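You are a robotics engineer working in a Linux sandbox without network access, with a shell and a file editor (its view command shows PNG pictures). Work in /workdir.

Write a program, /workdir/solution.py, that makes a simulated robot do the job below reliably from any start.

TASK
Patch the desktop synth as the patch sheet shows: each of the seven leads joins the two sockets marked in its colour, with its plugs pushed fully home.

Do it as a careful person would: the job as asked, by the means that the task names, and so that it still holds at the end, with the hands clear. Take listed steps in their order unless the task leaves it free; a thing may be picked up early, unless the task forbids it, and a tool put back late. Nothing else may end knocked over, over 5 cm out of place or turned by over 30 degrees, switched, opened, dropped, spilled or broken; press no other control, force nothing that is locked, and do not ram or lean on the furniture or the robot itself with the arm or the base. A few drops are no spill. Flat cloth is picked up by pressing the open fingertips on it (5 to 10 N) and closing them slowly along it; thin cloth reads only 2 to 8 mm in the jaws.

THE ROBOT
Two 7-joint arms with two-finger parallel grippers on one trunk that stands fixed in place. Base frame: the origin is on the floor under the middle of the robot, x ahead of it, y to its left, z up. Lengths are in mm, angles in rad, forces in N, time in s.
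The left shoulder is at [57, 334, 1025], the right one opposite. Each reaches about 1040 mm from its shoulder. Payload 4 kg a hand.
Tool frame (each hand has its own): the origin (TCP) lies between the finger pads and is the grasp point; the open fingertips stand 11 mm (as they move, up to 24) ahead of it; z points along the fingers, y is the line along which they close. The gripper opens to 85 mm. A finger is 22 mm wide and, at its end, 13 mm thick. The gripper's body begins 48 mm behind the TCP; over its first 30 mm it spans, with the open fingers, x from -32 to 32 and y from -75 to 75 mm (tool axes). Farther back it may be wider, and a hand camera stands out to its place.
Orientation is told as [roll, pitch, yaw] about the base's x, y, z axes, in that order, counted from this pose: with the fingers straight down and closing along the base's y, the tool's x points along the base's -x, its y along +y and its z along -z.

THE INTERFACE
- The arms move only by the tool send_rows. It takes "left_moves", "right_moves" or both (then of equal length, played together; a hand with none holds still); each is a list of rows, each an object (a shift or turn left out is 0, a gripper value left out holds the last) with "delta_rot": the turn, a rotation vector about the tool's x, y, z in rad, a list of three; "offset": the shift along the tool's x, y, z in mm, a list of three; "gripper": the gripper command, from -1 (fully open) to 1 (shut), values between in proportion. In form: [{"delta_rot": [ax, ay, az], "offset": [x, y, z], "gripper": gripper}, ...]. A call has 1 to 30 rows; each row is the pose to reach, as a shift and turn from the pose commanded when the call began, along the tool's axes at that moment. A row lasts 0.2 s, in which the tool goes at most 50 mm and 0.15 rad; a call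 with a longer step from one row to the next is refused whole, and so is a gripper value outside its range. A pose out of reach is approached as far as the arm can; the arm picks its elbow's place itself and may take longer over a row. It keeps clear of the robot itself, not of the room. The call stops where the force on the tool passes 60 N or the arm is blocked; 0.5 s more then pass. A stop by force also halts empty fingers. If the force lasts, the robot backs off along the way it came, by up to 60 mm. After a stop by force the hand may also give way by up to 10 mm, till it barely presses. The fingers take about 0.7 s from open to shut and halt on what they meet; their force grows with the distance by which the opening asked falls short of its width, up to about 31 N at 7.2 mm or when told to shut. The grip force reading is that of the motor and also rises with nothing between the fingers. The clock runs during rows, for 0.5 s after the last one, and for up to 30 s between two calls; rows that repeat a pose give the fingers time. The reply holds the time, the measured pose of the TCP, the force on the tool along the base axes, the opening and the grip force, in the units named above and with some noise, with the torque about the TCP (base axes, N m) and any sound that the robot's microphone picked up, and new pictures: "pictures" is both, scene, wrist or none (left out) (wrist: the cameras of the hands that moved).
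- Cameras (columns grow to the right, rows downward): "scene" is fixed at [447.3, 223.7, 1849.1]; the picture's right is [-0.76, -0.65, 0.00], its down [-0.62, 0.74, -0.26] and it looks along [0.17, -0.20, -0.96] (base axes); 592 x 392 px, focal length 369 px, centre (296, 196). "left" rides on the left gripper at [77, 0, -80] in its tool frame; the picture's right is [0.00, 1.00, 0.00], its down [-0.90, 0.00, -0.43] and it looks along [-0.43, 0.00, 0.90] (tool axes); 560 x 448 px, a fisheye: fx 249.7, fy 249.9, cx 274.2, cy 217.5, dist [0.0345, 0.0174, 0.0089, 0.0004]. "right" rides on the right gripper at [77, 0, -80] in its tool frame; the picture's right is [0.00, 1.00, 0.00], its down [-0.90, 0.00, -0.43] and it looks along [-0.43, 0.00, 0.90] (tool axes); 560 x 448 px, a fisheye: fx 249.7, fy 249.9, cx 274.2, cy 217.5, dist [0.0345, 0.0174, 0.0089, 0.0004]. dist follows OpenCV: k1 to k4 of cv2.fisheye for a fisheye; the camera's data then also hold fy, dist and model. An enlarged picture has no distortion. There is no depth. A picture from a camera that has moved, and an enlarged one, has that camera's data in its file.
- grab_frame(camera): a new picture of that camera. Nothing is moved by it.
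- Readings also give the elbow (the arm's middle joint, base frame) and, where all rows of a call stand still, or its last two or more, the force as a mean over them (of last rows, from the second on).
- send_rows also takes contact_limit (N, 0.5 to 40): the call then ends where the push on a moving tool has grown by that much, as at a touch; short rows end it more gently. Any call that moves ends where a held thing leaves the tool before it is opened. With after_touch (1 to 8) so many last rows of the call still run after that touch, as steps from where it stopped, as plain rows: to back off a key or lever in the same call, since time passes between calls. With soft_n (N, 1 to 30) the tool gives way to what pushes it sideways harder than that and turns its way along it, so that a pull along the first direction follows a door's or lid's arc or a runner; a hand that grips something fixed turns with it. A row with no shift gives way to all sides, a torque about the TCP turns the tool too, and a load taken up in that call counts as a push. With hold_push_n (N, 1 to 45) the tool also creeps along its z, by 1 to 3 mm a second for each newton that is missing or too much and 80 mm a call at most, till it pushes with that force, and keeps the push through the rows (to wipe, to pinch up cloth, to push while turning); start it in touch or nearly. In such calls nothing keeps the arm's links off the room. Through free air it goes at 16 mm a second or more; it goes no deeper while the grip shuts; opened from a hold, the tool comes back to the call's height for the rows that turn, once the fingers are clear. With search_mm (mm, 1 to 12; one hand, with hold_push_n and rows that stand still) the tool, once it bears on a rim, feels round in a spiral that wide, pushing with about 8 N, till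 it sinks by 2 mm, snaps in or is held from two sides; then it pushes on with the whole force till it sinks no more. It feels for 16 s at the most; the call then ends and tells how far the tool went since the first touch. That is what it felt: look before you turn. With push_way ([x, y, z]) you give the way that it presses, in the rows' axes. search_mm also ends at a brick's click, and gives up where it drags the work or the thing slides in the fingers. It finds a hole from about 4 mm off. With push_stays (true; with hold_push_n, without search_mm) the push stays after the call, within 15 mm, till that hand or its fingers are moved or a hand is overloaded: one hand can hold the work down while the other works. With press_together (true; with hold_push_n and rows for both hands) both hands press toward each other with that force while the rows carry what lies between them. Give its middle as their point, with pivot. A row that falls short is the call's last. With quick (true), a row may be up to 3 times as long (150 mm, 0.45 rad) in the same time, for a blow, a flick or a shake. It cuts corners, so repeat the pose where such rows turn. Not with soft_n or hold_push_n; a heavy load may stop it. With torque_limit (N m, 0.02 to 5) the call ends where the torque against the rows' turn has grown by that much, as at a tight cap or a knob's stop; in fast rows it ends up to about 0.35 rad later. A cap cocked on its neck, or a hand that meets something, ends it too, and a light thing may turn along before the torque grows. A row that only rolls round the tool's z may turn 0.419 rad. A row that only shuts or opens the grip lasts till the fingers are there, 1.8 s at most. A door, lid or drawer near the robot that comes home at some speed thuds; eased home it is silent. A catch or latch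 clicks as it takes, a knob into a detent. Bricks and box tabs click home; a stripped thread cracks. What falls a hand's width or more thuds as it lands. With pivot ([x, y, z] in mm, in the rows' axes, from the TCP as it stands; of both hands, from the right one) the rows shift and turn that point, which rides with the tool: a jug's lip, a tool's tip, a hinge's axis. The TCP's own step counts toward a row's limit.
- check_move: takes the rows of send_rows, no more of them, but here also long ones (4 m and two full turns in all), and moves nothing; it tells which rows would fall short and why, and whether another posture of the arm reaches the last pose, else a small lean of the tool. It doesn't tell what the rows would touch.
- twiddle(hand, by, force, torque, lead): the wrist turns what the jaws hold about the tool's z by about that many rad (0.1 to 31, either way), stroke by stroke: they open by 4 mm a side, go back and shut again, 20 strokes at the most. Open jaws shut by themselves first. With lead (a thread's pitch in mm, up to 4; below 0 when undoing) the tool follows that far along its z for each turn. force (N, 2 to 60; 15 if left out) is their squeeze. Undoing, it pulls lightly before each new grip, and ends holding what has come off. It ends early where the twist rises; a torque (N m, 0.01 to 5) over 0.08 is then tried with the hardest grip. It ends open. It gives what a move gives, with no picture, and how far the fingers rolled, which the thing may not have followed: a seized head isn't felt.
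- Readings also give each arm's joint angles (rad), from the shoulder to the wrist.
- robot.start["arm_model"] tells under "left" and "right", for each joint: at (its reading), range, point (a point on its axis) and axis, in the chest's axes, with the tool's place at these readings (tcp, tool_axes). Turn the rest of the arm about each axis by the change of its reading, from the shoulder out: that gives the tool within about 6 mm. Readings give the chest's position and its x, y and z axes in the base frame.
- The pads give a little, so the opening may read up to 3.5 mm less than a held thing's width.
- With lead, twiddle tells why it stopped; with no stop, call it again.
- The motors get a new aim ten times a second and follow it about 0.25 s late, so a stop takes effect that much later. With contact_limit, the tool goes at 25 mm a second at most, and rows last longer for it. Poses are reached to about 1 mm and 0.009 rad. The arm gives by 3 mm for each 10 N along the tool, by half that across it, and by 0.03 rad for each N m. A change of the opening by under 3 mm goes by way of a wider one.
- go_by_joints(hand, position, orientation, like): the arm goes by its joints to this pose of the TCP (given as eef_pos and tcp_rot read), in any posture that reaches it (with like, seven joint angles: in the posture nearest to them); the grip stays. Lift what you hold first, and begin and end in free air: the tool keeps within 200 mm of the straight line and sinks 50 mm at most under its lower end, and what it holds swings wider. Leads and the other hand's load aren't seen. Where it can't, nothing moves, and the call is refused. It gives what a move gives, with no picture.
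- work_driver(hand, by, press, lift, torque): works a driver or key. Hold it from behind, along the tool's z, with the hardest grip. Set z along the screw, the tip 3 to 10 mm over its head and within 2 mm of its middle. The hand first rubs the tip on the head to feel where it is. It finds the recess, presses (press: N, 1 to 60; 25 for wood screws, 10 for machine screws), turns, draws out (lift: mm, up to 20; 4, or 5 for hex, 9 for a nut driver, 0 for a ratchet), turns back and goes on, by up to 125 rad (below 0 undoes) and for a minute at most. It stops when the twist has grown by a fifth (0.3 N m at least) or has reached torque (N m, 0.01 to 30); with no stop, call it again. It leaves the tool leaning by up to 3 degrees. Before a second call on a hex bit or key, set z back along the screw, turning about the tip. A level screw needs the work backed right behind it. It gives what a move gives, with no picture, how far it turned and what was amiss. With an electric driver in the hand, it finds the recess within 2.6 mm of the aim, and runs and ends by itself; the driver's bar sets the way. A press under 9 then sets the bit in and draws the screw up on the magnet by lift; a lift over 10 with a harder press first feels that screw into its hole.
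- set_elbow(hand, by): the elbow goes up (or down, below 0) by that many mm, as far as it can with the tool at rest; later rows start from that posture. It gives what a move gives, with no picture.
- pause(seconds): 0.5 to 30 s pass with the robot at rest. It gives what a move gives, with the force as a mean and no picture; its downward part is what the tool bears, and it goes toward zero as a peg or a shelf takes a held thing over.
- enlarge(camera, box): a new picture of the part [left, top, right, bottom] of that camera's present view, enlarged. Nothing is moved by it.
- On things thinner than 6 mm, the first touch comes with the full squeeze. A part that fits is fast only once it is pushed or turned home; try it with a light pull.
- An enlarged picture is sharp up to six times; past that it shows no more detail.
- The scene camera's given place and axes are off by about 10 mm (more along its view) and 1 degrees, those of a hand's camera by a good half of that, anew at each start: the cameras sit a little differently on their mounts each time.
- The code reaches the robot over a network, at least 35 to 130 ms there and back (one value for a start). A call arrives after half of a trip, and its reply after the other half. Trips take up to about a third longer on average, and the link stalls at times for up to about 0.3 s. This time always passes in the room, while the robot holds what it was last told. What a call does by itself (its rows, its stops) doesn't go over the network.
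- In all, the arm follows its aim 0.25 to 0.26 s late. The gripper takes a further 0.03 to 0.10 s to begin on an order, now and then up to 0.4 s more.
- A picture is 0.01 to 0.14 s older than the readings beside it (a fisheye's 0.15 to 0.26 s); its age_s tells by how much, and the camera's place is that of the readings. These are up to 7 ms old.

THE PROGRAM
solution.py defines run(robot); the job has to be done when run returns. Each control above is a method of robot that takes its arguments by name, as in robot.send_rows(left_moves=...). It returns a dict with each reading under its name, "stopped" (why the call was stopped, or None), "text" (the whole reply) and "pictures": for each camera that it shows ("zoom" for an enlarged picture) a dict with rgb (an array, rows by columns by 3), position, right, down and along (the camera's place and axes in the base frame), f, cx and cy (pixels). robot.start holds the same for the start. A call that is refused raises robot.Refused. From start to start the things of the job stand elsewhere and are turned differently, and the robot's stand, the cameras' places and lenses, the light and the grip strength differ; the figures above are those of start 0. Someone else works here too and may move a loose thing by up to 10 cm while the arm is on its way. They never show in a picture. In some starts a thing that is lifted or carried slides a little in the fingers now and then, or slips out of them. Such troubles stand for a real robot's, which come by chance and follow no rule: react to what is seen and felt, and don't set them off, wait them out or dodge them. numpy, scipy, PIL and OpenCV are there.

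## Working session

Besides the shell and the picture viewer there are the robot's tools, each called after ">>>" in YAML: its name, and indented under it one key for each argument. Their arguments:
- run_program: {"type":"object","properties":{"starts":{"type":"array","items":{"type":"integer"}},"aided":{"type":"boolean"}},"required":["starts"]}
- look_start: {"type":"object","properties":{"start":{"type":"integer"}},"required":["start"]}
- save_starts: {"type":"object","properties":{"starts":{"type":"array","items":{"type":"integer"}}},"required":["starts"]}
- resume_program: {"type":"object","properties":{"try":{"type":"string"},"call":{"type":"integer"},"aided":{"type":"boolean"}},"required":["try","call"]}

Start 0 reads:
time: 0.0
left_eef_pos: [412.4, 203.0, 1105.7]
left_tcp_rot: [0.0, 0.0, 0.0]
left_wrist_force: [0.2, 0.4, 0.5]
left_torque: [0.02, 0.03, -0.02]
left_width: 85.1
left_grasp_force: 0.0
left_joint angles: [-0.585, 0.457, -1.44, 1.48, 0.454, 1.595, 2.314]
left_elbow: [205.0, 436.9, 1405.3]
right_eef_pos: [418.9, -190.2, 1072.5]
right_tcp_rot: [0.002, -0.001, 0.0]
right_wrist_force: [-0.6, -0.6, 0.0]
right_torque: [0.01, -0.01, 0.01]
right_width: 85.0
right_grasp_force: 0.2
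right_joint angles: [-0.288, 0.278, -0.864, 1.552, 0.213, 1.408, 2.552]
right_elbow: [164.7, -370.0, 1429.5]
chest position: [0.1, 0.3, 1024.9]
chest axes: [[1.0, 0.0, 0.0], [0.0, 1.0, 0.0], [0.0, 0.0, 1.0]]
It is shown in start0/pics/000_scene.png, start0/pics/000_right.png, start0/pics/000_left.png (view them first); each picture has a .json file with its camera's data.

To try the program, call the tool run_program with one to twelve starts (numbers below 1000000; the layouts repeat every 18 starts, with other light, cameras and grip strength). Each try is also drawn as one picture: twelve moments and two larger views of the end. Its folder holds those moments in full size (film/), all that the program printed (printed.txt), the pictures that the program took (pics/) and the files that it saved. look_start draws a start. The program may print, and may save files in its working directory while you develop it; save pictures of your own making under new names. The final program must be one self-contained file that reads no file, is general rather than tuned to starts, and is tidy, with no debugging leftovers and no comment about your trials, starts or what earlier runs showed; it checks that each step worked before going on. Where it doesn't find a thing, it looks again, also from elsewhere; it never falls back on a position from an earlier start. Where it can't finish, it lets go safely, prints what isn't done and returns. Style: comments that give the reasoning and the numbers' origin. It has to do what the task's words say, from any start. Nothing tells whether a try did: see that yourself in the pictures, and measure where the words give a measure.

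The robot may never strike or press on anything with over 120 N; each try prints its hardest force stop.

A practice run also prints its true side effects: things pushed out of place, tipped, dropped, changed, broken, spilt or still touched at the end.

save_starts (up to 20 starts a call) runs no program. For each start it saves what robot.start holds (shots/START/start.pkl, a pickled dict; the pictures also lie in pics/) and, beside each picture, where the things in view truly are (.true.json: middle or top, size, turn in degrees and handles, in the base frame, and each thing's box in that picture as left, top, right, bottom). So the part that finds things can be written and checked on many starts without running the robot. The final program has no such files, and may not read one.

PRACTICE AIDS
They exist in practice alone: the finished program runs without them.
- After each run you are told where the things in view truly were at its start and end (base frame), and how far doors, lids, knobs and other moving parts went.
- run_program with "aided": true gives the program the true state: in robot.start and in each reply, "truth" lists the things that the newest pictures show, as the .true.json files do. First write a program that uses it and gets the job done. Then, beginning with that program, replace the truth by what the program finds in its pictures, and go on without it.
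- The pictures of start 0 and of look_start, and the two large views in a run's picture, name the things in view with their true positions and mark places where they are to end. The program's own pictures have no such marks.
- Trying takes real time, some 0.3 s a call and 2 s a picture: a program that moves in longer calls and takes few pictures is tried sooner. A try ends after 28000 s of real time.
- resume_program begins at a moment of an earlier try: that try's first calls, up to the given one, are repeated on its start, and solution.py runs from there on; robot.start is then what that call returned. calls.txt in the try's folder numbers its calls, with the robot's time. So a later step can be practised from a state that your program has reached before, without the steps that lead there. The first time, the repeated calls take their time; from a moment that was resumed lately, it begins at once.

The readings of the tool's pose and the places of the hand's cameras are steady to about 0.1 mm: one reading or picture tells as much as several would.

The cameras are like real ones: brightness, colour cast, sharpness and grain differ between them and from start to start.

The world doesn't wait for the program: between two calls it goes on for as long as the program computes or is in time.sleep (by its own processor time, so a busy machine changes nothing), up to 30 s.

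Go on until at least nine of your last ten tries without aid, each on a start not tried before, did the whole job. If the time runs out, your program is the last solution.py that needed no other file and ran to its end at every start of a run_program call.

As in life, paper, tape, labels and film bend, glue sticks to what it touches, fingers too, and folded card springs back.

```bash
cd /workdir; ls -laR . | head -60; cat start0/pics/*.json; nproc; free -g; python3 -c "import cv2, scipy, numpy; print(cv2.__version__, scipy.__version__, numpy.__version__)"
```

```text
.:
total 16
drwxr-xr-x  4 agent agent 4096 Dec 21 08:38 .
drwxr-xr-x 22 root  root  4096 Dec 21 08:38 ..
drwxr-xr-x  2 agent agent 4096 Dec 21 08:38 pics
drwxr-xr-x  3 agent agent 4096 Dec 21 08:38 start0

./pics:
total 8
drwxr-xr-x 2 agent agent 4096 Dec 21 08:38 .
drwxr-xr-x 4 agent agent 4096 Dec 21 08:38 ..

./start0:
total 12
drwxr-xr-x 3 agent agent 4096 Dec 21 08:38 .
drwxr-xr-x 4 agent agent 4096 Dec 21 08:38 ..
drwxr-xr-x 2 agent agent 4096 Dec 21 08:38 pics

./start0/pics:
total 1004
drwxr-xr-x 2 agent agent   4096 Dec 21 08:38 .
drwxr-xr-x 3 agent agent   4096 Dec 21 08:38 ..
-rw-r--r-- 1 agent agent    266 Jan  1  1970 000_left.json
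-rw-r--r-- 1 agent agent 307318 Jan  1  1970 000_left.png
-rw-r--r-- 1 agent agent    269 Jan  1  1970 000_right.json
-rw-r--r-- 1 agent agent 314175 Jan  1  1970 000_right.png
-rw-r--r-- 1 agent agent    196 Jan  1  1970 000_scene.json
-rw-r--r-- 1 agent agent 377794 Jan  1  1970 000_scene.png
{"position": [335.6, 203.1, 1185.2], "right": [-0.0002, 1.0, 0.001], "down": [0.9024, -0.0003, 0.4309], "along": [0.4309, 0.001, -0.9024], "f": 249.7, "cx": 274.2, "cy": 217.5, "fy": 249.9, "dist": [0.0345, 0.0174, 0.0089, 0.0004], "model": "fisheye", "age_s": 0.17}{"position": [341.6, -189.7, 1152.7], "right": [0.0002, 1.0, 0.0025], "down": [0.9021, -0.0013, 0.4316], "along": [0.4316, 0.0021, -0.9021], "f": 249.7, "cx": 274.2, "cy": 217.5, "fy": 249.9, "dist": [0.0345, 0.0174, 0.0089, 0.0004], "model": "fisheye", "age_s": 0.173}{"position": [447.3, 223.7, 1849.1], "right": [-0.7627, -0.6468, 0.0], "down": [-0.6238, 0.7355, -0.2644], "along": [0.171, -0.2016, -0.9644], "f": 368.8, "cx": 296.0, "cy": 196.0, "age_s": 0.028}2
               total        used        free      shared  buff/cache   available
Mem:               3           0           3           0           0           3
Swap:              0           0           0
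4.12.0 1.16.1 2.3.5
```

View /workdir/start0/pics/000_scene.png

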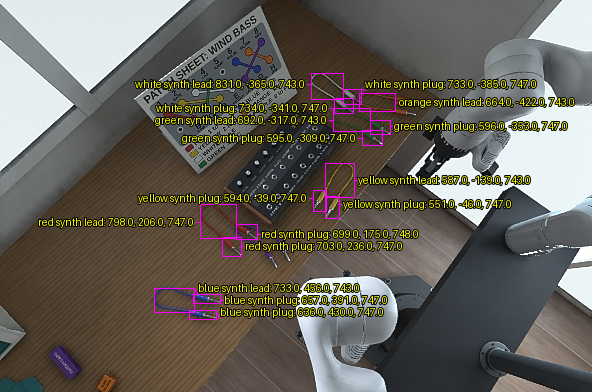

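View /workdir/start0/pics/000_right.png

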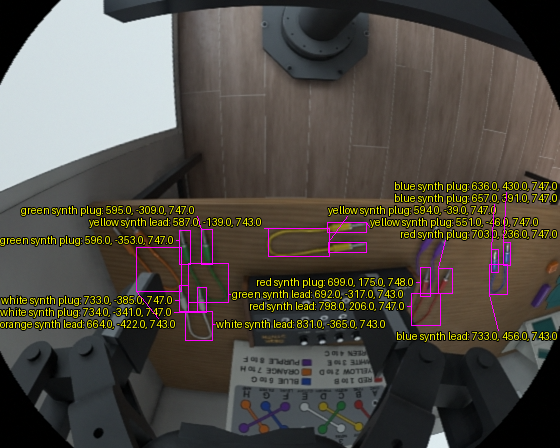

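View /workdir/start0/pics/000_left.png

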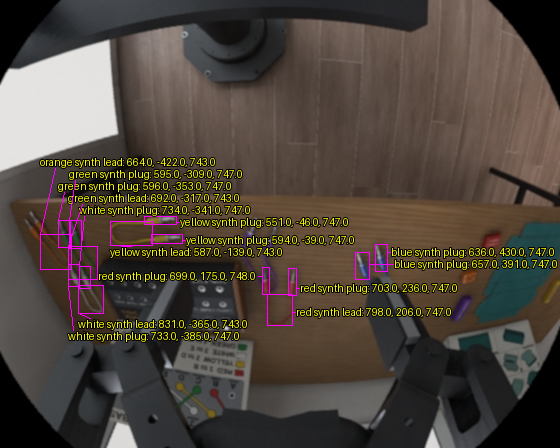

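>>> save_starts:
  starts: [0,1,2,3,4,5,6,7,8,9,10,11,12,13,14,15,16,17]

```text
shots/0: start.pkl, pics/000_scene.true.json, pics/000_right.true.json, pics/000_left.true.json
shots/1: start.pkl, pics/000_scene.true.json, pics/000_right.true.json, pics/000_left.true.json
shots/2: start.pkl, pics/000_scene.true.json, pics/000_right.true.json, pics/000_left.true.json
shots/3: start.pkl, pics/000_scene.true.json, pics/000_right.true.json, pics/000_left.true.json
shots/4: start.pkl, pics/000_scene.true.json, pics/000_right.true.json, pics/000_left.true.json
shots/5: start.pkl, pics/000_scene.true.json, pics/000_right.true.json, pics/000_left.true.json
shots/6: start.pkl, pics/000_scene.true.json, pics/000_right.true.json, pics/000_left.true.json
shots/7: start.pkl, pics/000_scene.true.json, pics/000_right.true.json, pics/000_left.true.json
shots/8: start.pkl, pics/000_scene.true.json, pics/000_right.true.json, pics/000_left.true.json
shots/9: start.pkl, pics/000_scene.true.json, pics/000_right.true.json, pics/000_left.true.json
shots/10: start.pkl, pics/000_scene.true.json, pics/000_right.true.json, pics/000_left.true.json
shots/11: start.pkl, pics/000_scene.true.json, pics/000_right.true.json, pics/000_left.true.json
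shots/12: start.pkl, pics/000_scene.true.json, pics/000_right.true.json, pics/000_left.true.json
shots/13: start.pkl, pics/000_scene.true.json, pics/000_right.true.json, pics/000_left.true.json
shots/14: start.pkl, pics/000_scene.true.json, pics/000_right.true.json, pics/000_left.true.json
shots/15: start.pkl, pics/000_scene.true.json, pics/000_right.true.json, pics/000_left.true.json
shots/16: start.pkl, pics/000_scene.true.json, pics/000_right.true.json, pics/000_left.true.json
shots/17: start.pkl, pics/000_scene.true.json, pics/000_right.true.json, pics/000_left.true.json
```

```bash
cd /workdir; ls -R shots/0; python3 -c "
import json,pickle
for c in ['scene','right','left']:
    d=json.load(open(f'shots/0/pics/000_{c}.true.json'))
    print(c,type(d))
    for t in (d if isinstance(d,list) else d.items()): print(t)
s=pickle.load(open('shots/0/start.pkl','rb'))
for k,v in s.items():
    if k!='pictures': print(k,v)
for k,v in s['pictures'].items():
    print(k,{a:b for a,b in v.items() if a!='rgb'})
"
```

```text
shots/0:
pics
start.pkl

shots/0/pics:
000_left.json
000_left.png
000_left.true.json
000_right.json
000_right.png
000_right.true.json
000_scene.json
000_scene.png
000_scene.true.json
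scene <class 'dict'>
('time_s', 0.0)
('things', [{'name': 'red synth lead', 'centre': [798.0, 206.0, 747.0], 'corners': [[841.0, 223.0, 744.0], [739.0, 234.0, 747.0], [735.0, 179.0, 751.0], [844.0, 188.0, 750.0]], 'top_z': 752.0, 'box': [200, 204, 236, 238]}, {'name': 'red synth plug', 'centre': [699.0, 175.0, 748.0], 'size': [14.0, 14.0, 76.0], 'yaw': -64.0, 'tilt': 84, 'foot_top_z': [735.0, 760.0], 'box': [236, 224, 257, 239]}, {'name': 'red synth plug', 'centre': [703.0, 236.0, 747.0], 'size': [14.0, 14.0, 76.0], 'yaw': -93.0, 'tilt': 90, 'foot_top_z': [739.0, 755.0], 'box': [222, 237, 241, 256]}, {'name': 'yellow synth lead', 'centre': [587.0, -139.0, 743.0], 'corners': [[600.0, -75.0, 747.0], [556.0, -82.0, 747.0], [575.0, -184.0, 742.0], [611.0, -182.0, 742.0]], 'top_z': 747.0, 'box': [325, 163, 354, 197]}, {'name': 'yellow synth plug', 'centre': [551.0, -46.0, 747.0], 'size': [14.0, 14.0, 76.0], 'yaw': 174.0, 'tilt': 90, 'foot_top_z': [740.0, 754.0], 'box': [325, 196, 339, 218]}, {'name': 'yellow synth plug', 'centre': [594.0, -39.0, 747.0], 'size': [14.0, 14.0, 76.0], 'yaw': 68.0, 'tilt': 90, 'foot_top_z': [740.0, 754.0], 'box': [313, 190, 326, 211]}, {'name': 'white synth lead', 'centre': [831.0, -365.0, 743.0], 'corners': [[875.0, -345.0, 742.0], [770.0, -342.0, 747.0], [769.0, -386.0, 747.0], [873.0, -386.0, 742.0]], 'top_z': 747.0, 'box': [311, 73, 343, 99]}, {'name': 'white synth plug', 'centre': [733.0, -385.0, 747.0], 'size': [14.0, 14.0, 76.0], 'yaw': -96.0, 'tilt': 90, 'foot_top_z': [740.0, 754.0], 'box': [343, 89, 361, 104]}, {'name': 'white synth plug', 'centre': [734.0, -341.0, 747.0], 'size': [14.0, 14.0, 76.0], 'yaw': 93.0, 'tilt': 90, 'foot_top_z': [740.0, 754.0], 'box': [334, 98, 353, 113]}, {'name': 'green synth lead', 'centre': [692.0, -317.0, 743.0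], 'corners': [[732.0, -287.0, 742.0], [630.0, -308.0, 747.0], [632.0, -352.0, 747.0], [738.0, -323.0, 742.0]], 'top_z': 747.0, 'box': [333, 108, 370, 131]}, {'name': 'green synth plug', 'centre': [596.0, -353.0, 747.0], 'size': [14.0, 14.0, 76.0], 'yaw': -95.0, 'tilt': 90, 'foot_top_z': [740.0, 754.0], 'box': [370, 120, 390, 134]}, {'name': 'green synth plug', 'centre': [595.0, -309.0, 747.0], 'size': [14.0, 14.0, 76.0], 'yaw': 125.0, 'tilt': 90, 'foot_top_z': [740.0, 754.0], 'box': [362, 130, 382, 145]}, {'name': 'blue synth lead', 'centre': [733.0, 456.0, 743.0], 'corners': [[761.0, 493.0, 742.0], [668.0, 446.0, 747.0], [689.0, 407.0, 747.0], [779.0, 463.0, 742.0]], 'top_z': 747.0, 'box': [154, 288, 194, 312]}, {'name': 'blue synth plug', 'centre': [657.0, 391.0, 747.0], 'size': [14.0, 14.0, 76.0], 'yaw': -83.0, 'tilt': 90, 'foot_top_z': [740.0, 754.0], 'box': [193, 294, 220, 303]}, {'name': 'blue synth plug', 'centre': [636.0, 430.0, 747.0], 'size': [14.0, 14.0, 76.0], 'yaw': 135.0, 'tilt': 90, 'foot_top_z': [740.0, 754.0], 'box': [189, 310, 216, 319]}, {'name': 'orange synth lead', 'centre': [664.0, -422.0, 743.0], 'corners': [[697.0, -385.0, 742.0], [599.0, -431.0, 747.0], [620.0, -470.0, 747.0], [711.0, -419.0, 742.0]], 'top_z': 747.0, 'box': [359, 93, 395, 111]}])
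right <class 'dict'>
('time_s', 0.0)
('things', [{'name': 'red synth lead', 'centre': [798.0, 206.0, 747.0], 'corners': [[841.0, 223.0, 744.0], [739.0, 234.0, 747.0], [735.0, 179.0, 751.0], [844.0, 188.0, 750.0]], 'top_z': 752.0, 'box': [411, 293, 440, 325]}, {'name': 'red synth plug', 'centre': [699.0, 175.0, 748.0], 'size': [14.0, 14.0, 76.0], 'yaw': -64.0, 'tilt': 84, 'foot_top_z': [735.0, 760.0], 'box': [420, 267, 430, 296]}, {'name': 'red synth plug', 'centre': [703.0, 236.0, 747.0], 'size': [14.0, 14.0, 76.0], 'yaw': -93.0, 'tilt': 90, 'foot_top_z': [739.0, 755.0], 'box': [438, 268, 452, 293]}, {'name': 'yellow synth lead', 'centre': [587.0, -139.0, 743.0], 'corners': [[600.0, -75.0, 747.0], [556.0, -82.0, 747.0], [575.0, -184.0, 742.0], [611.0, -182.0, 742.0]], 'top_z': 747.0, 'box': [268, 228, 329, 256]}, {'name': 'yellow synth plug', 'centre': [551.0, -46.0, 747.0], 'size': [14.0, 14.0, 76.0], 'yaw': 174.0, 'tilt': 90, 'foot_top_z': [740.0, 754.0], 'box': [327, 222, 366, 232]}, {'name': 'yellow synth plug', 'centre': [594.0, -39.0, 747.0], 'size': [14.0, 14.0, 76.0], 'yaw': 68.0, 'tilt': 90, 'foot_top_z': [740.0, 754.0], 'box': [328, 242, 366, 252]}, {'name': 'white synth lead', 'centre': [831.0, -365.0, 743.0], 'corners': [[875.0, -345.0, 742.0], [770.0, -342.0, 747.0], [769.0, -386.0, 747.0], [873.0, -386.0, 742.0]], 'top_z': 747.0, 'box': [185, 311, 212, 340]}, {'name': 'white synth plug', 'centre': [733.0, -385.0, 747.0], 'size': [14.0, 14.0, 76.0], 'yaw': -96.0, 'tilt': 90, 'foot_top_z': [740.0, 754.0], 'box': [179, 285, 188, 311]}, {'name': 'white synth plug', 'centre': [734.0, -341.0, 747.0], 'size': [14.0, 14.0, 76.0], 'yaw': 93.0, 'tilt': 90, 'foot_top_z': [740.0, 754.0], 'box': [197, 287, 206, 312]}, {'name': 'green synth lead', 'centre': [692.0, -317.0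, 743.0], 'corners': [[732.0, -287.0, 742.0], [630.0, -308.0, 747.0], [632.0, -352.0, 747.0], [738.0, -323.0, 742.0]], 'top_z': 747.0, 'box': [188, 263, 228, 302]}, {'name': 'green synth plug', 'centre': [596.0, -353.0, 747.0], 'size': [14.0, 14.0, 76.0], 'yaw': -95.0, 'tilt': 90, 'foot_top_z': [740.0, 754.0], 'box': [179, 230, 190, 264]}, {'name': 'green synth plug', 'centre': [595.0, -309.0, 747.0], 'size': [14.0, 14.0, 76.0], 'yaw': 125.0, 'tilt': 90, 'foot_top_z': [740.0, 754.0], 'box': [201, 229, 212, 264]}, {'name': 'blue synth lead', 'centre': [733.0, 456.0, 743.0], 'corners': [[761.0, 493.0, 742.0], [668.0, 446.0, 747.0], [689.0, 407.0, 747.0], [779.0, 463.0, 742.0]], 'top_z': 747.0, 'box': [489, 264, 507, 294]}, {'name': 'blue synth plug', 'centre': [657.0, 391.0, 747.0], 'size': [14.0, 14.0, 76.0], 'yaw': -83.0, 'tilt': 90, 'foot_top_z': [740.0, 754.0], 'box': [491, 249, 498, 272]}, {'name': 'blue synth plug', 'centre': [636.0, 430.0, 747.0], 'size': [14.0, 14.0, 76.0], 'yaw': 135.0, 'tilt': 90, 'foot_top_z': [740.0, 754.0], 'box': [503, 242, 510, 265]}, {'name': 'orange synth lead', 'centre': [664.0, -422.0, 743.0], 'corners': [[697.0, -385.0, 742.0], [599.0, -431.0, 747.0], [620.0, -470.0, 747.0], [711.0, -419.0, 742.0]], 'top_z': 747.0, 'box': [136, 247, 181, 291]}])
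left <class 'dict'>
('time_s', 0.0)
('things', [{'name': 'red synth lead', 'centre': [798.0, 206.0, 747.0], 'corners': [[841.0, 223.0, 744.0], [739.0, 234.0, 747.0], [735.0, 179.0, 751.0], [844.0, 188.0, 750.0]], 'top_z': 752.0, 'box': [267, 294, 292, 325]}, {'name': 'red synth plug', 'centre': [699.0, 175.0, 748.0], 'size': [14.0, 14.0, 76.0], 'yaw': -64.0, 'tilt': 84, 'foot_top_z': [735.0, 760.0], 'box': [262, 267, 269, 294]}, {'name': 'red synth plug', 'centre': [703.0, 236.0, 747.0], 'size': [14.0, 14.0, 76.0], 'yaw': -93.0, 'tilt': 90, 'foot_top_z': [739.0, 755.0], 'box': [288, 268, 296, 295]}, {'name': 'yellow synth lead', 'centre': [587.0, -139.0, 743.0], 'corners': [[600.0, -75.0, 747.0], [556.0, -82.0, 747.0], [575.0, -184.0, 742.0], [611.0, -182.0, 742.0]], 'top_z': 747.0, 'box': [110, 221, 152, 245]}, {'name': 'yellow synth plug', 'centre': [551.0, -46.0, 747.0], 'size': [14.0, 14.0, 76.0], 'yaw': 174.0, 'tilt': 90, 'foot_top_z': [740.0, 754.0], 'box': [144, 216, 176, 224]}, {'name': 'yellow synth plug', 'centre': [594.0, -39.0, 747.0], 'size': [14.0, 14.0, 76.0], 'yaw': 68.0, 'tilt': 90, 'foot_top_z': [740.0, 754.0], 'box': [151, 234, 182, 243]}, {'name': 'white synth lead', 'centre': [831.0, -365.0, 743.0], 'corners': [[875.0, -345.0, 742.0], [770.0, -342.0, 747.0], [769.0, -386.0, 747.0], [873.0, -386.0, 742.0]], 'top_z': 747.0, 'box': [78, 285, 103, 313]}, {'name': 'white synth plug', 'centre': [733.0, -385.0, 747.0], 'size': [14.0, 14.0, 76.0], 'yaw': -96.0, 'tilt': 90, 'foot_top_z': [740.0, 754.0], 'box': [68, 264, 79, 286]}, {'name': 'white synth plug', 'centre': [734.0, -341.0, 747.0], 'size': [14.0, 14.0, 76.0], 'yaw': 93.0, 'tilt': 90, 'foot_top_z': [740.0, 754.0], 'box': [79, 266, 90, 288]}, {'name': 'green synth lead', 'centre': [692.0, -317.0, 743.0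], 'corners': [[732.0, -287.0, 742.0], [630.0, -308.0, 747.0], [632.0, -352.0, 747.0], [738.0, -323.0, 742.0]], 'top_z': 747.0, 'box': [68, 246, 97, 279]}, {'name': 'green synth plug', 'centre': [596.0, -353.0, 747.0], 'size': [14.0, 14.0, 76.0], 'yaw': -95.0, 'tilt': 90, 'foot_top_z': [740.0, 754.0], 'box': [58, 220, 70, 247]}, {'name': 'green synth plug', 'centre': [595.0, -309.0, 747.0], 'size': [14.0, 14.0, 76.0], 'yaw': 125.0, 'tilt': 90, 'foot_top_z': [740.0, 754.0], 'box': [69, 220, 81, 248]}, {'name': 'blue synth lead', 'centre': [733.0, 456.0, 743.0], 'corners': [[761.0, 493.0, 742.0], [668.0, 446.0, 747.0], [689.0, 407.0, 747.0], [779.0, 463.0, 742.0]], 'top_z': 747.0}, {'name': 'blue synth plug', 'centre': [657.0, 391.0, 747.0], 'size': [14.0, 14.0, 76.0], 'yaw': -83.0, 'tilt': 90, 'foot_top_z': [740.0, 754.0], 'box': [355, 252, 369, 279]}, {'name': 'blue synth plug', 'centre': [636.0, 430.0, 747.0], 'size': [14.0, 14.0, 76.0], 'yaw': 135.0, 'tilt': 90, 'foot_top_z': [740.0, 754.0], 'box': [375, 244, 387, 271]}, {'name': 'orange synth lead', 'centre': [664.0, -422.0, 743.0], 'corners': [[697.0, -385.0, 742.0], [599.0, -431.0, 747.0], [620.0, -470.0, 747.0], [711.0, -419.0, 742.0]], 'top_z': 747.0, 'box': [40, 234, 71, 269]}])
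stopped None
text time: 0.0
left_eef_pos: [412.4, 203.0, 1105.7]
left_tcp_rot: [0.0, 0.0, 0.0]
left_wrist_force: [0.2, 0.4, 0.5]
left_torque: [0.02, 0.03, -0.02]
left_width: 85.1
left_grasp_force: 0.0
left_joint angles: [-0.585, 0.457, -1.44, 1.48, 0.454, 1.595, 2.314]
left_elbow: [205.0, 436.9, 1405.3]
right_eef_pos: [418.9, -190.2, 1072.5]
right_tcp_rot: [0.002, -0.001, 0.0]
right_wrist_force: [-0.6, -0.6, 0.0]
right_torque: [0.01, -0.01, 0.01]
right_width: 85.0
right_grasp_force: 0.2
right_joint angles: [-0.288, 0.278, -0.864, 1.552, 0.213, 1.408, 2.552]
right_elbow: [164.7, -370.0, 1429.5]
chest position: [0.1, 0.3, 1024.9]
chest axes: [[1.0, 0.0, 0.0], [0.0, 1.0, 0.0], [0.0, 0.0, 1.0]]
time 0.0
left_eef_pos [412.4, 203.0, 1105.7]
left_tcp_rot [0.0, 0.0, 0.0]
left_wrist_force [0.2, 0.4, 0.5]
left_torque [0.02, 0.03, -0.02]
left_width 85.1
left_grasp_force 0.0
left_joint angles [-0.585, 0.457, -1.44, 1.48, 0.454, 1.595, 2.314]
left_elbow [205.0, 436.9, 1405.3]
right_eef_pos [418.9, -190.2, 1072.5]
right_tcp_rot [0.002, -0.001, 0.0]
right_wrist_force [-0.6, -0.6, 0.0]
right_torque [0.01, -0.01, 0.01]
right_width 85.0
right_grasp_force 0.2
right_joint angles [-0.288, 0.278, -0.864, 1.552, 0.213, 1.408, 2.552]
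right_elbow [164.7, -370.0, 1429.5]
chest position [0.1, 0.3, 1024.9]
chest axes [[1.0, 0.0, 0.0], [0.0, 1.0, 0.0], [0.0, 0.0, 1.0]]
arm_model {'left': {'at': [-0.58503, 0.45797, -1.43937, 1.47986, 0.45413, 1.59436, 2.31361], 'range': [[-3.05433, 3.05433], [-2.19911, 2.19911], [-3.05433, 3.05433], [0.03491, 2.53073], [-3.05433, 3.05433], [-2.04204, 2.04204], [-3.05433, 3.05433]], 'point': [[60.0, 330.0, -128.4], [57.0, 334.5, 0.0], [131.1, 391.2, 188.7], [204.4, 438.7, 380.2], [341.1, 281.4, 387.9], [412.6, 203.3, 390.4], [412.5, 203.2, 223.0]], 'axis': [[0.0, 0.0, -1.0], [-0.5522, 0.8337, 0.0], [0.3687, 0.2442, 0.8969], [0.6689, 0.6003, -0.4384], [0.6763, -0.7363, 0.0237], [0.7365, 0.6764, 0.0001], [0.0002, 0.0, -1.0]], 'slides': [False, False, False, False, False, False, False], 'tcp': [412.5, 203.2, 80.9], 'tool_axes': [[-1.0, -0.0001, -0.0002], [-0.0001, 1.0, 0.0], [0.0002, 0.0, -1.0]]}, 'right': {'at': [-0.28868, 0.27803, -0.86394, 1.55107, 0.21276, 1.40918, 2.55115], 'range': [[-3.05433, 3.05433], [-2.19911, 2.19911], [-3.05433, 3.05433], [0.03491, 2.53073], [-3.05433, 3.05433], [-2.04204, 2.04204], [-3.05433, 3.05433]], 'point': [[60.0, -330.0, -128.4], [58.5, -335.2, 0.0], [112.0, -357.7, 202.3], [164.1, -368.8, 405.9], [331.7, -249.0, 374.1], [418.5, -190.7, 357.2], [418.6, -190.3, 189.7]], 'axis': [[0.0, 0.0, 1.0], [0.2847, 0.9586, 0.0], [-0.2631, 0.0781, -0.9616], [-0.516, 0.8308, 0.2087], [-0.8202, -0.5495, 0.1593], [-0.5566, 0.8308, 0.0003], [-0.0012, -0.0011, 1.0]], 'slides': [False, False, False, False, False, False, False], 'tcp': [418.8, -190.2, 47.7], 'tool_axes': [[-1.0, 0.0002, -0.0012], [0.0002, 1.0, 0.0011], [0.0012, 0.0011, -1.0]]}}
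scene {'position': array([ 447.3,  223.7, 1849.1]), 'right': array([-0.7627, -0.6468,  0.    ]), 'down': array([-0.6238,  0.7355, -0.2644]), 'along': array([ 0.171 , -0.2016, -0.9644]), 'f': 368.8, 'cx': 296.0, 'cy': 196.0, 'age_s': 0.028}
right {'position': array([ 341.6, -189.7, 1152.7]), 'right': array([2.0e-04, 1.0e+00, 2.5e-03]), 'down': array([ 0.9021, -0.0013,  0.4316]), 'along': array([ 0.4316,  0.0021, -0.9021]), 'f': 249.7, 'cx': 274.2, 'cy': 217.5, 'fy': 249.9, 'dist': array([0.0345, 0.0174, 0.0089, 0.0004]), 'model': 'fisheye', 'age_s': 0.173}
left {'position': array([ 335.6,  203.1, 1185.2]), 'right': array([-2.e-04,  1.e+00,  1.e-03]), 'down': array([ 9.024e-01, -3.000e-04,  4.309e-01]), 'along': array([ 0.4309,  0.001 , -0.9024]), 'f': 249.7, 'cx': 274.2, 'cy': 217.5, 'fy': 249.9, 'dist': array([0.0345, 0.0174, 0.0089, 0.0004]), 'model': 'fisheye', 'age_s': 0.17}
```

```bash
cd /workdir; mkdir -p v; python3 -c "
import cv2,numpy as np
for g in range(3):
    ims=[cv2.imread(f'shots/{i}/pics/000_scene.png') for i in range(g*6,g*6+6)]
    ims=[cv2.resize(i,None,fx=1.3,fy=1.3,interpolation=cv2.INTER_CUBIC) for i in ims]
    cv2.imwrite(f'v/sc{g}.png',np.vstack([np.hstack(ims[k:k+2]) for k in (0,2,4)]))
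"
```

```text
(no output)
```

View /workdir/v/sc0.png

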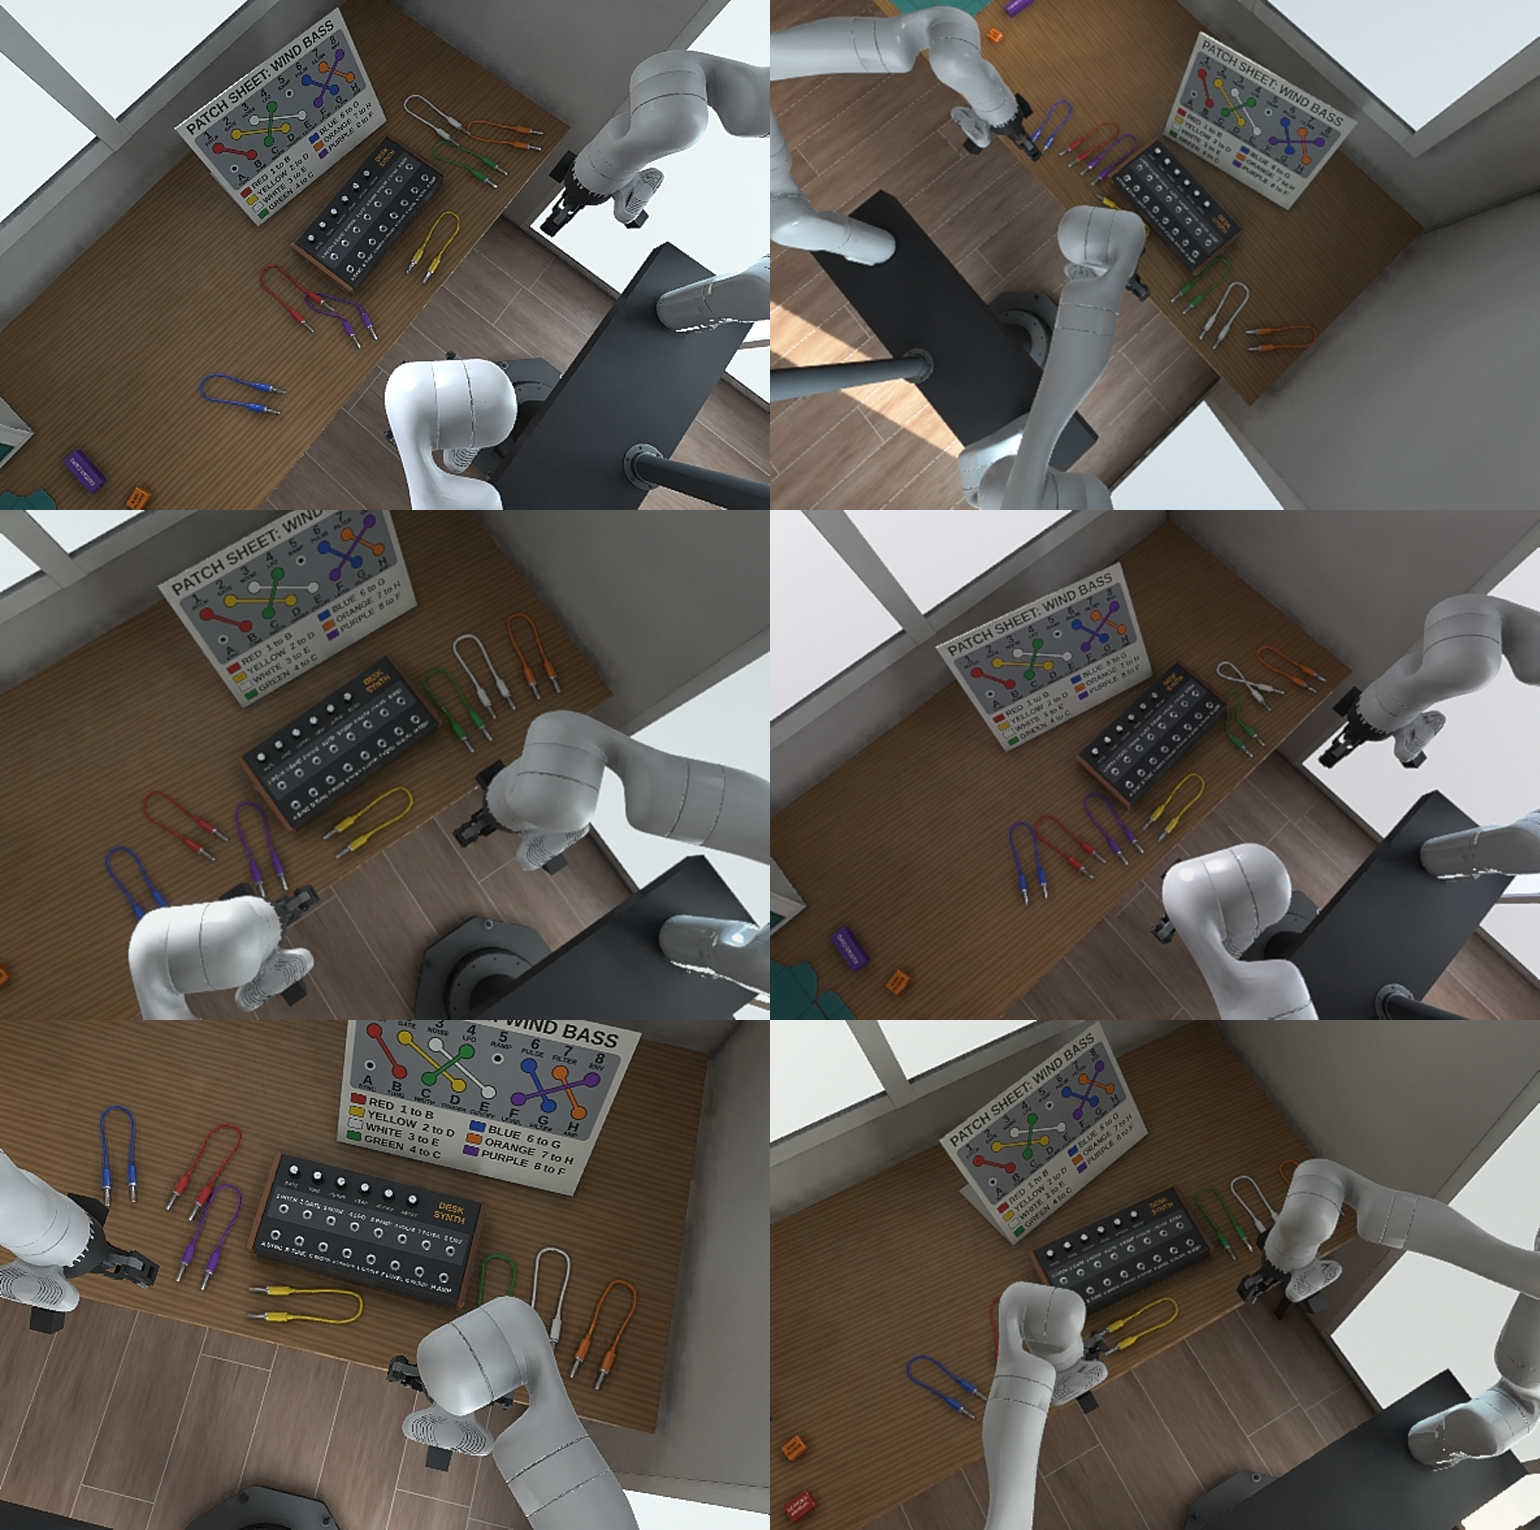

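View /workdir/v/sc1.png

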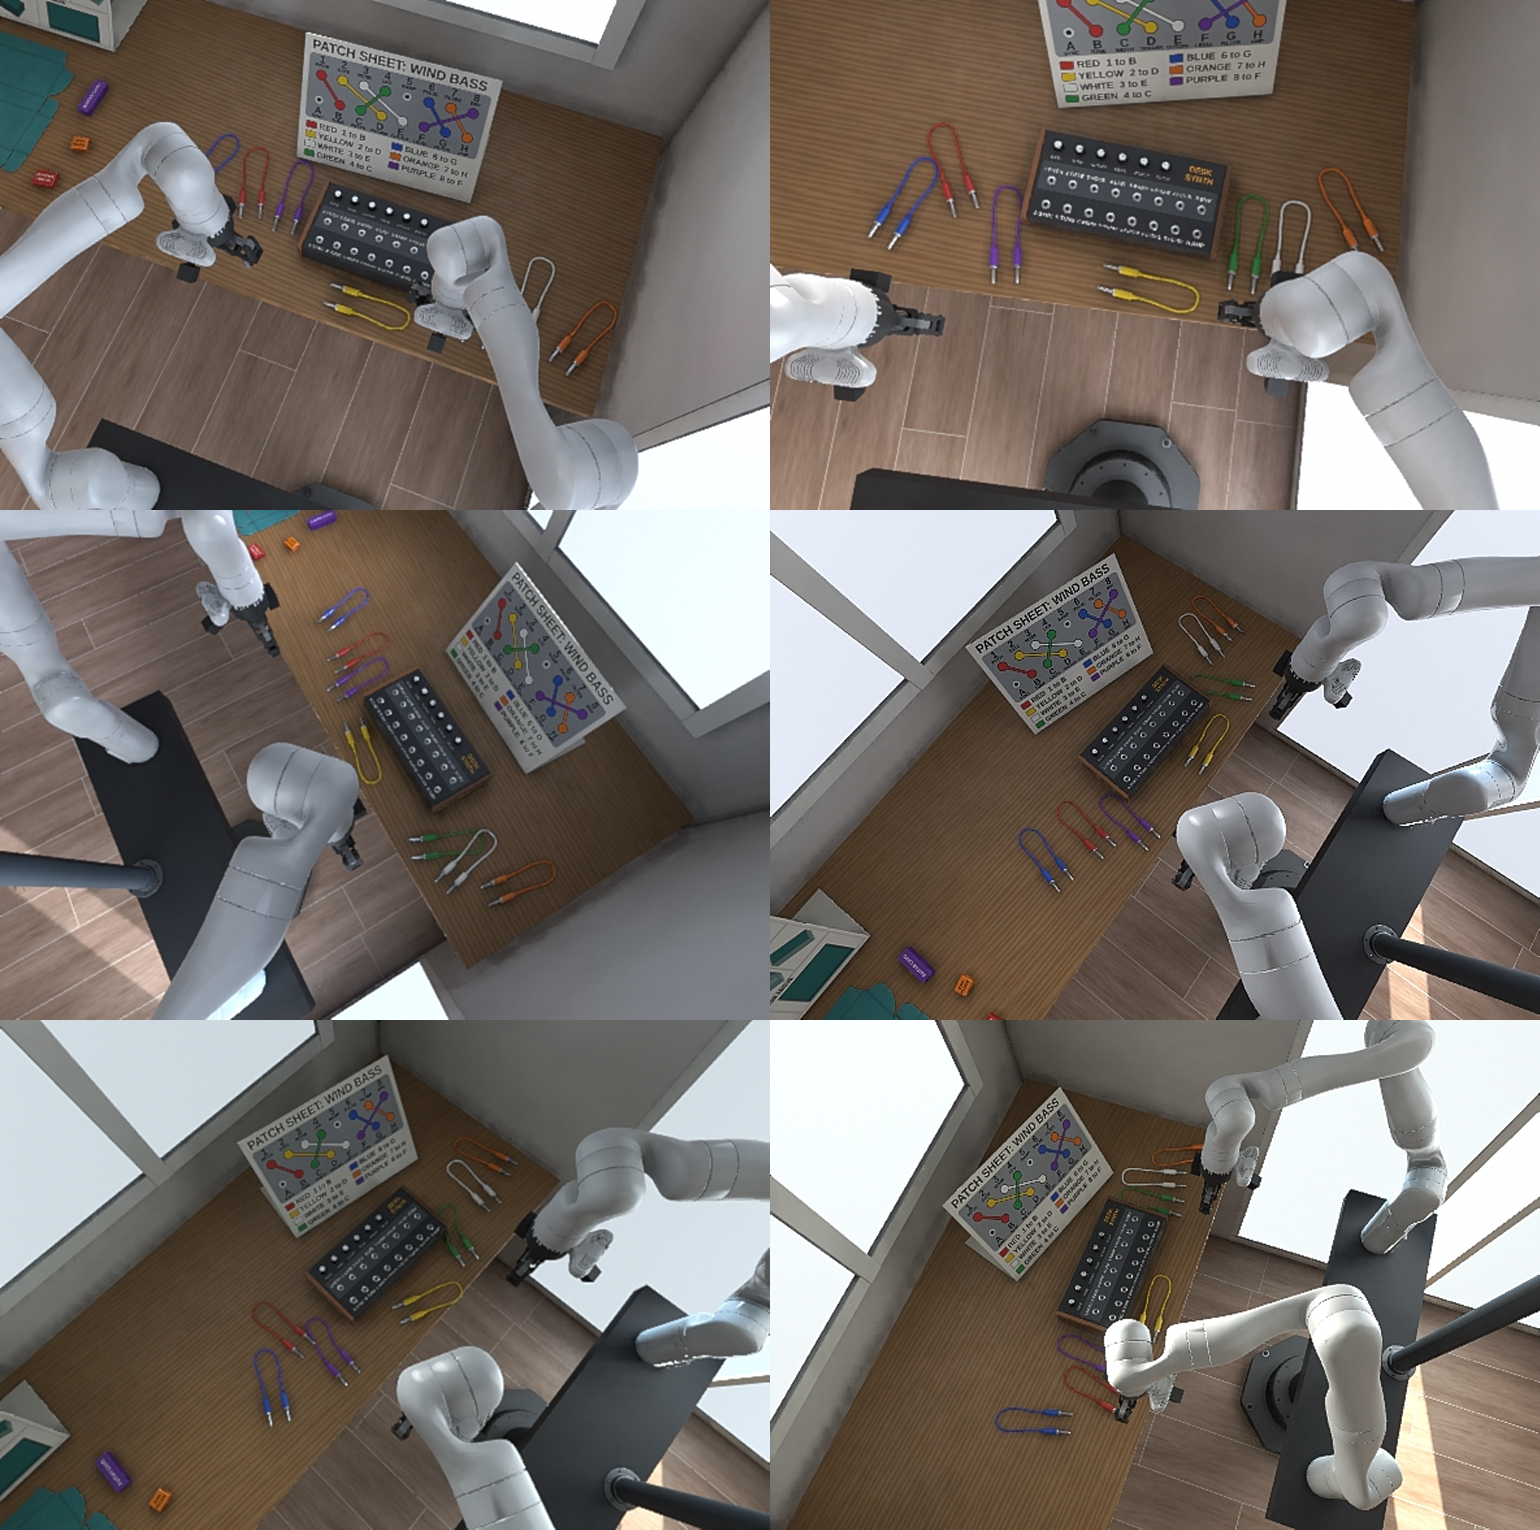

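View /workdir/v/sc2.png

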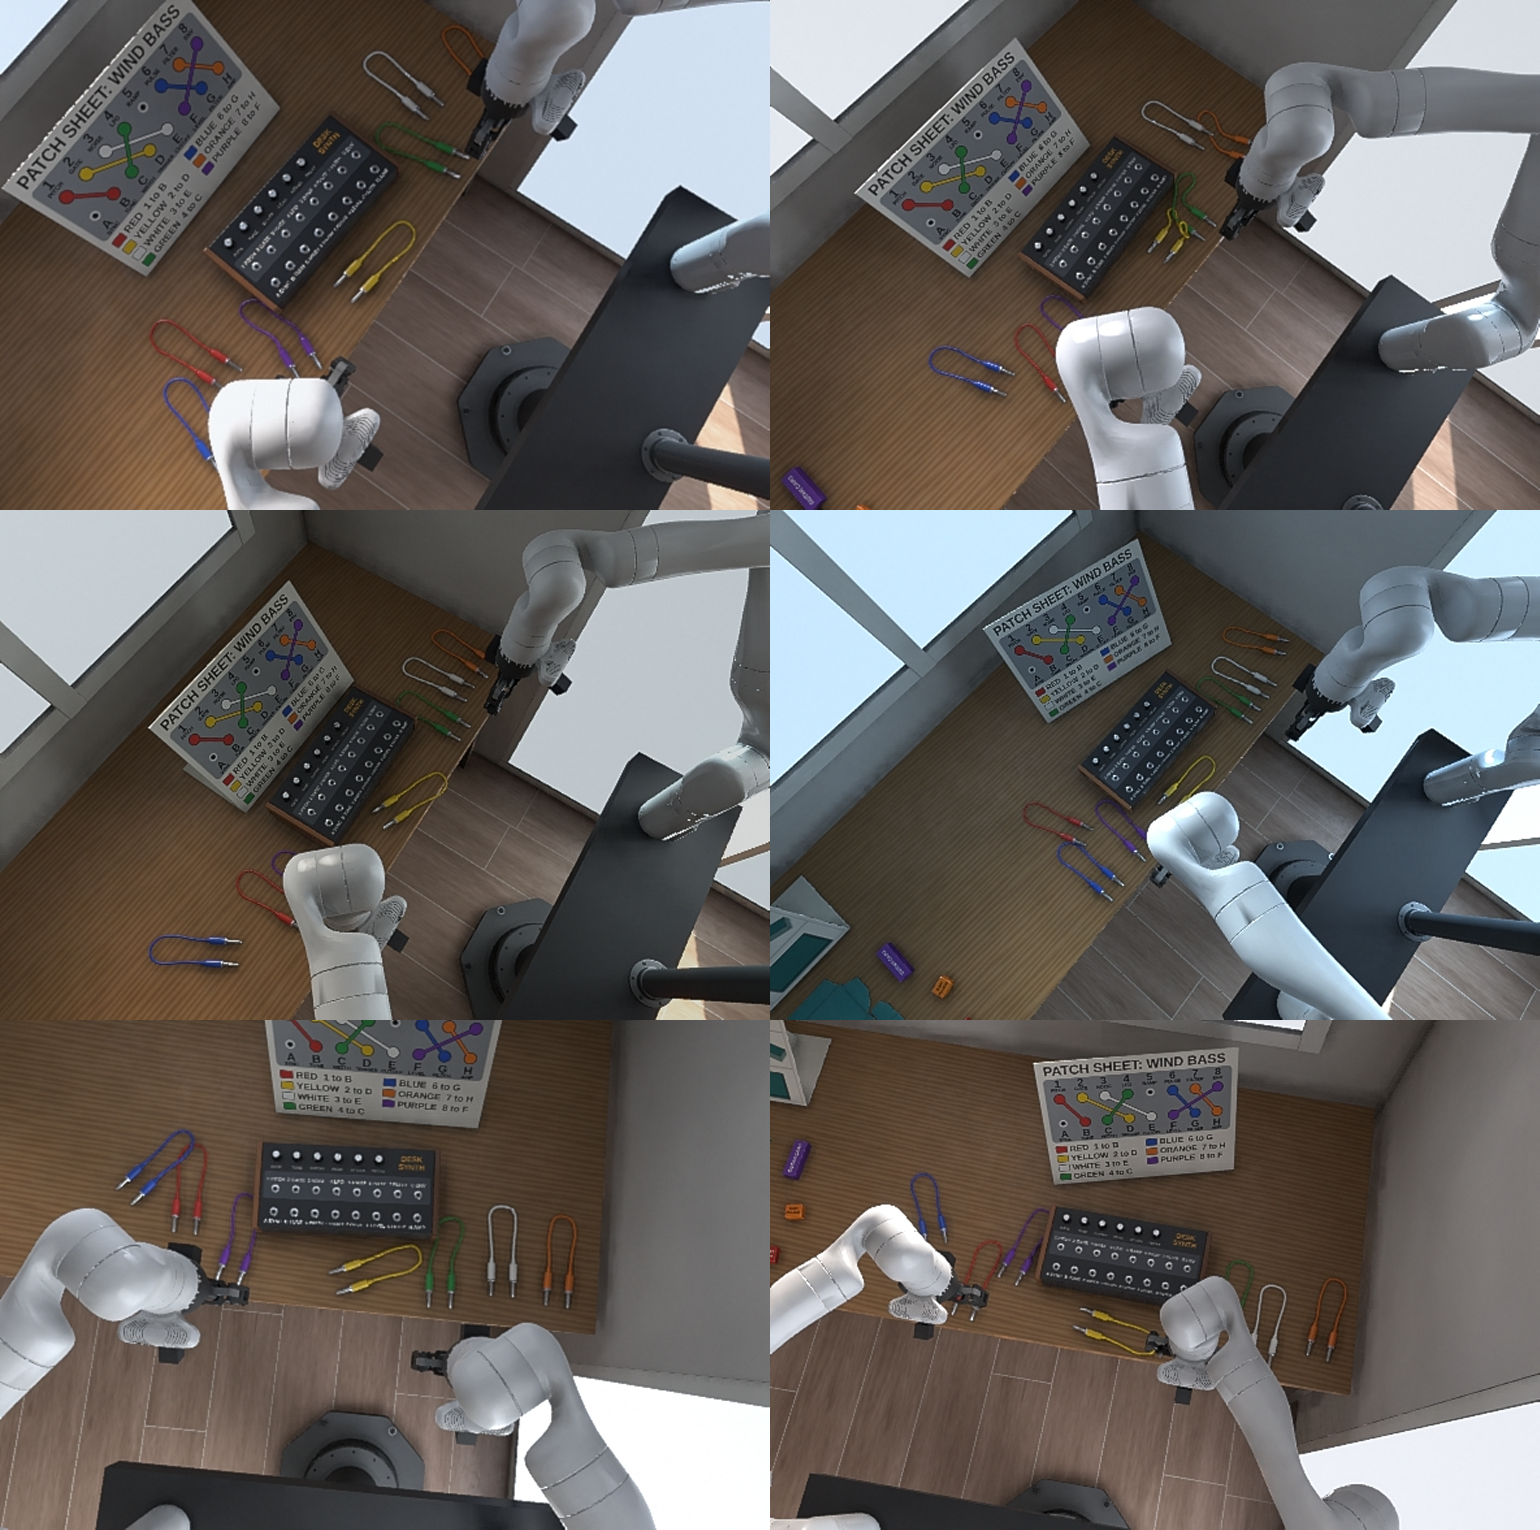

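```bash
cd /workdir; cat > solution.py <<'EOF'
import numpy as np, pickle
def run(robot):
    print(robot.start.keys())
    print(robot.start.get('truth'))
    for box in ([130,0,310,180],[220,100,350,230],[190,190,300,280],[300,60,420,150]):
        r=robot.enlarge(camera='scene',box=box)
        print(r['text'], {k:v for k,v in r['pictures']['zoom'].items() if k!='rgb'}, r['pictures']['zoom']['rgb'].shape)
    # right hand forward
    rows=[{'offset':[-20*i,10*i,10*i]} for i in range(1,13)]
    r=robot.send_rows(right_moves=rows,pictures='both')
    print(r['text'])
    for t in r.get('truth',[]): print(t)
    r=robot.enlarge(camera='right',box=[140,100,420,324])
    print(r['text'], {k:v for k,v in r['pictures']['zoom'].items() if k!='rgb'}, r['pictures']['zoom']['rgb'].shape)
    r=robot.enlarge(camera='right',box=[240,180,320,244])
    print(r['text'], {k:v for k,v in r['pictures']['zoom'].items() if k!='rgb'}, r['pictures']['zoom']['rgb'].shape)
EOF
```

```text
(no output)
```

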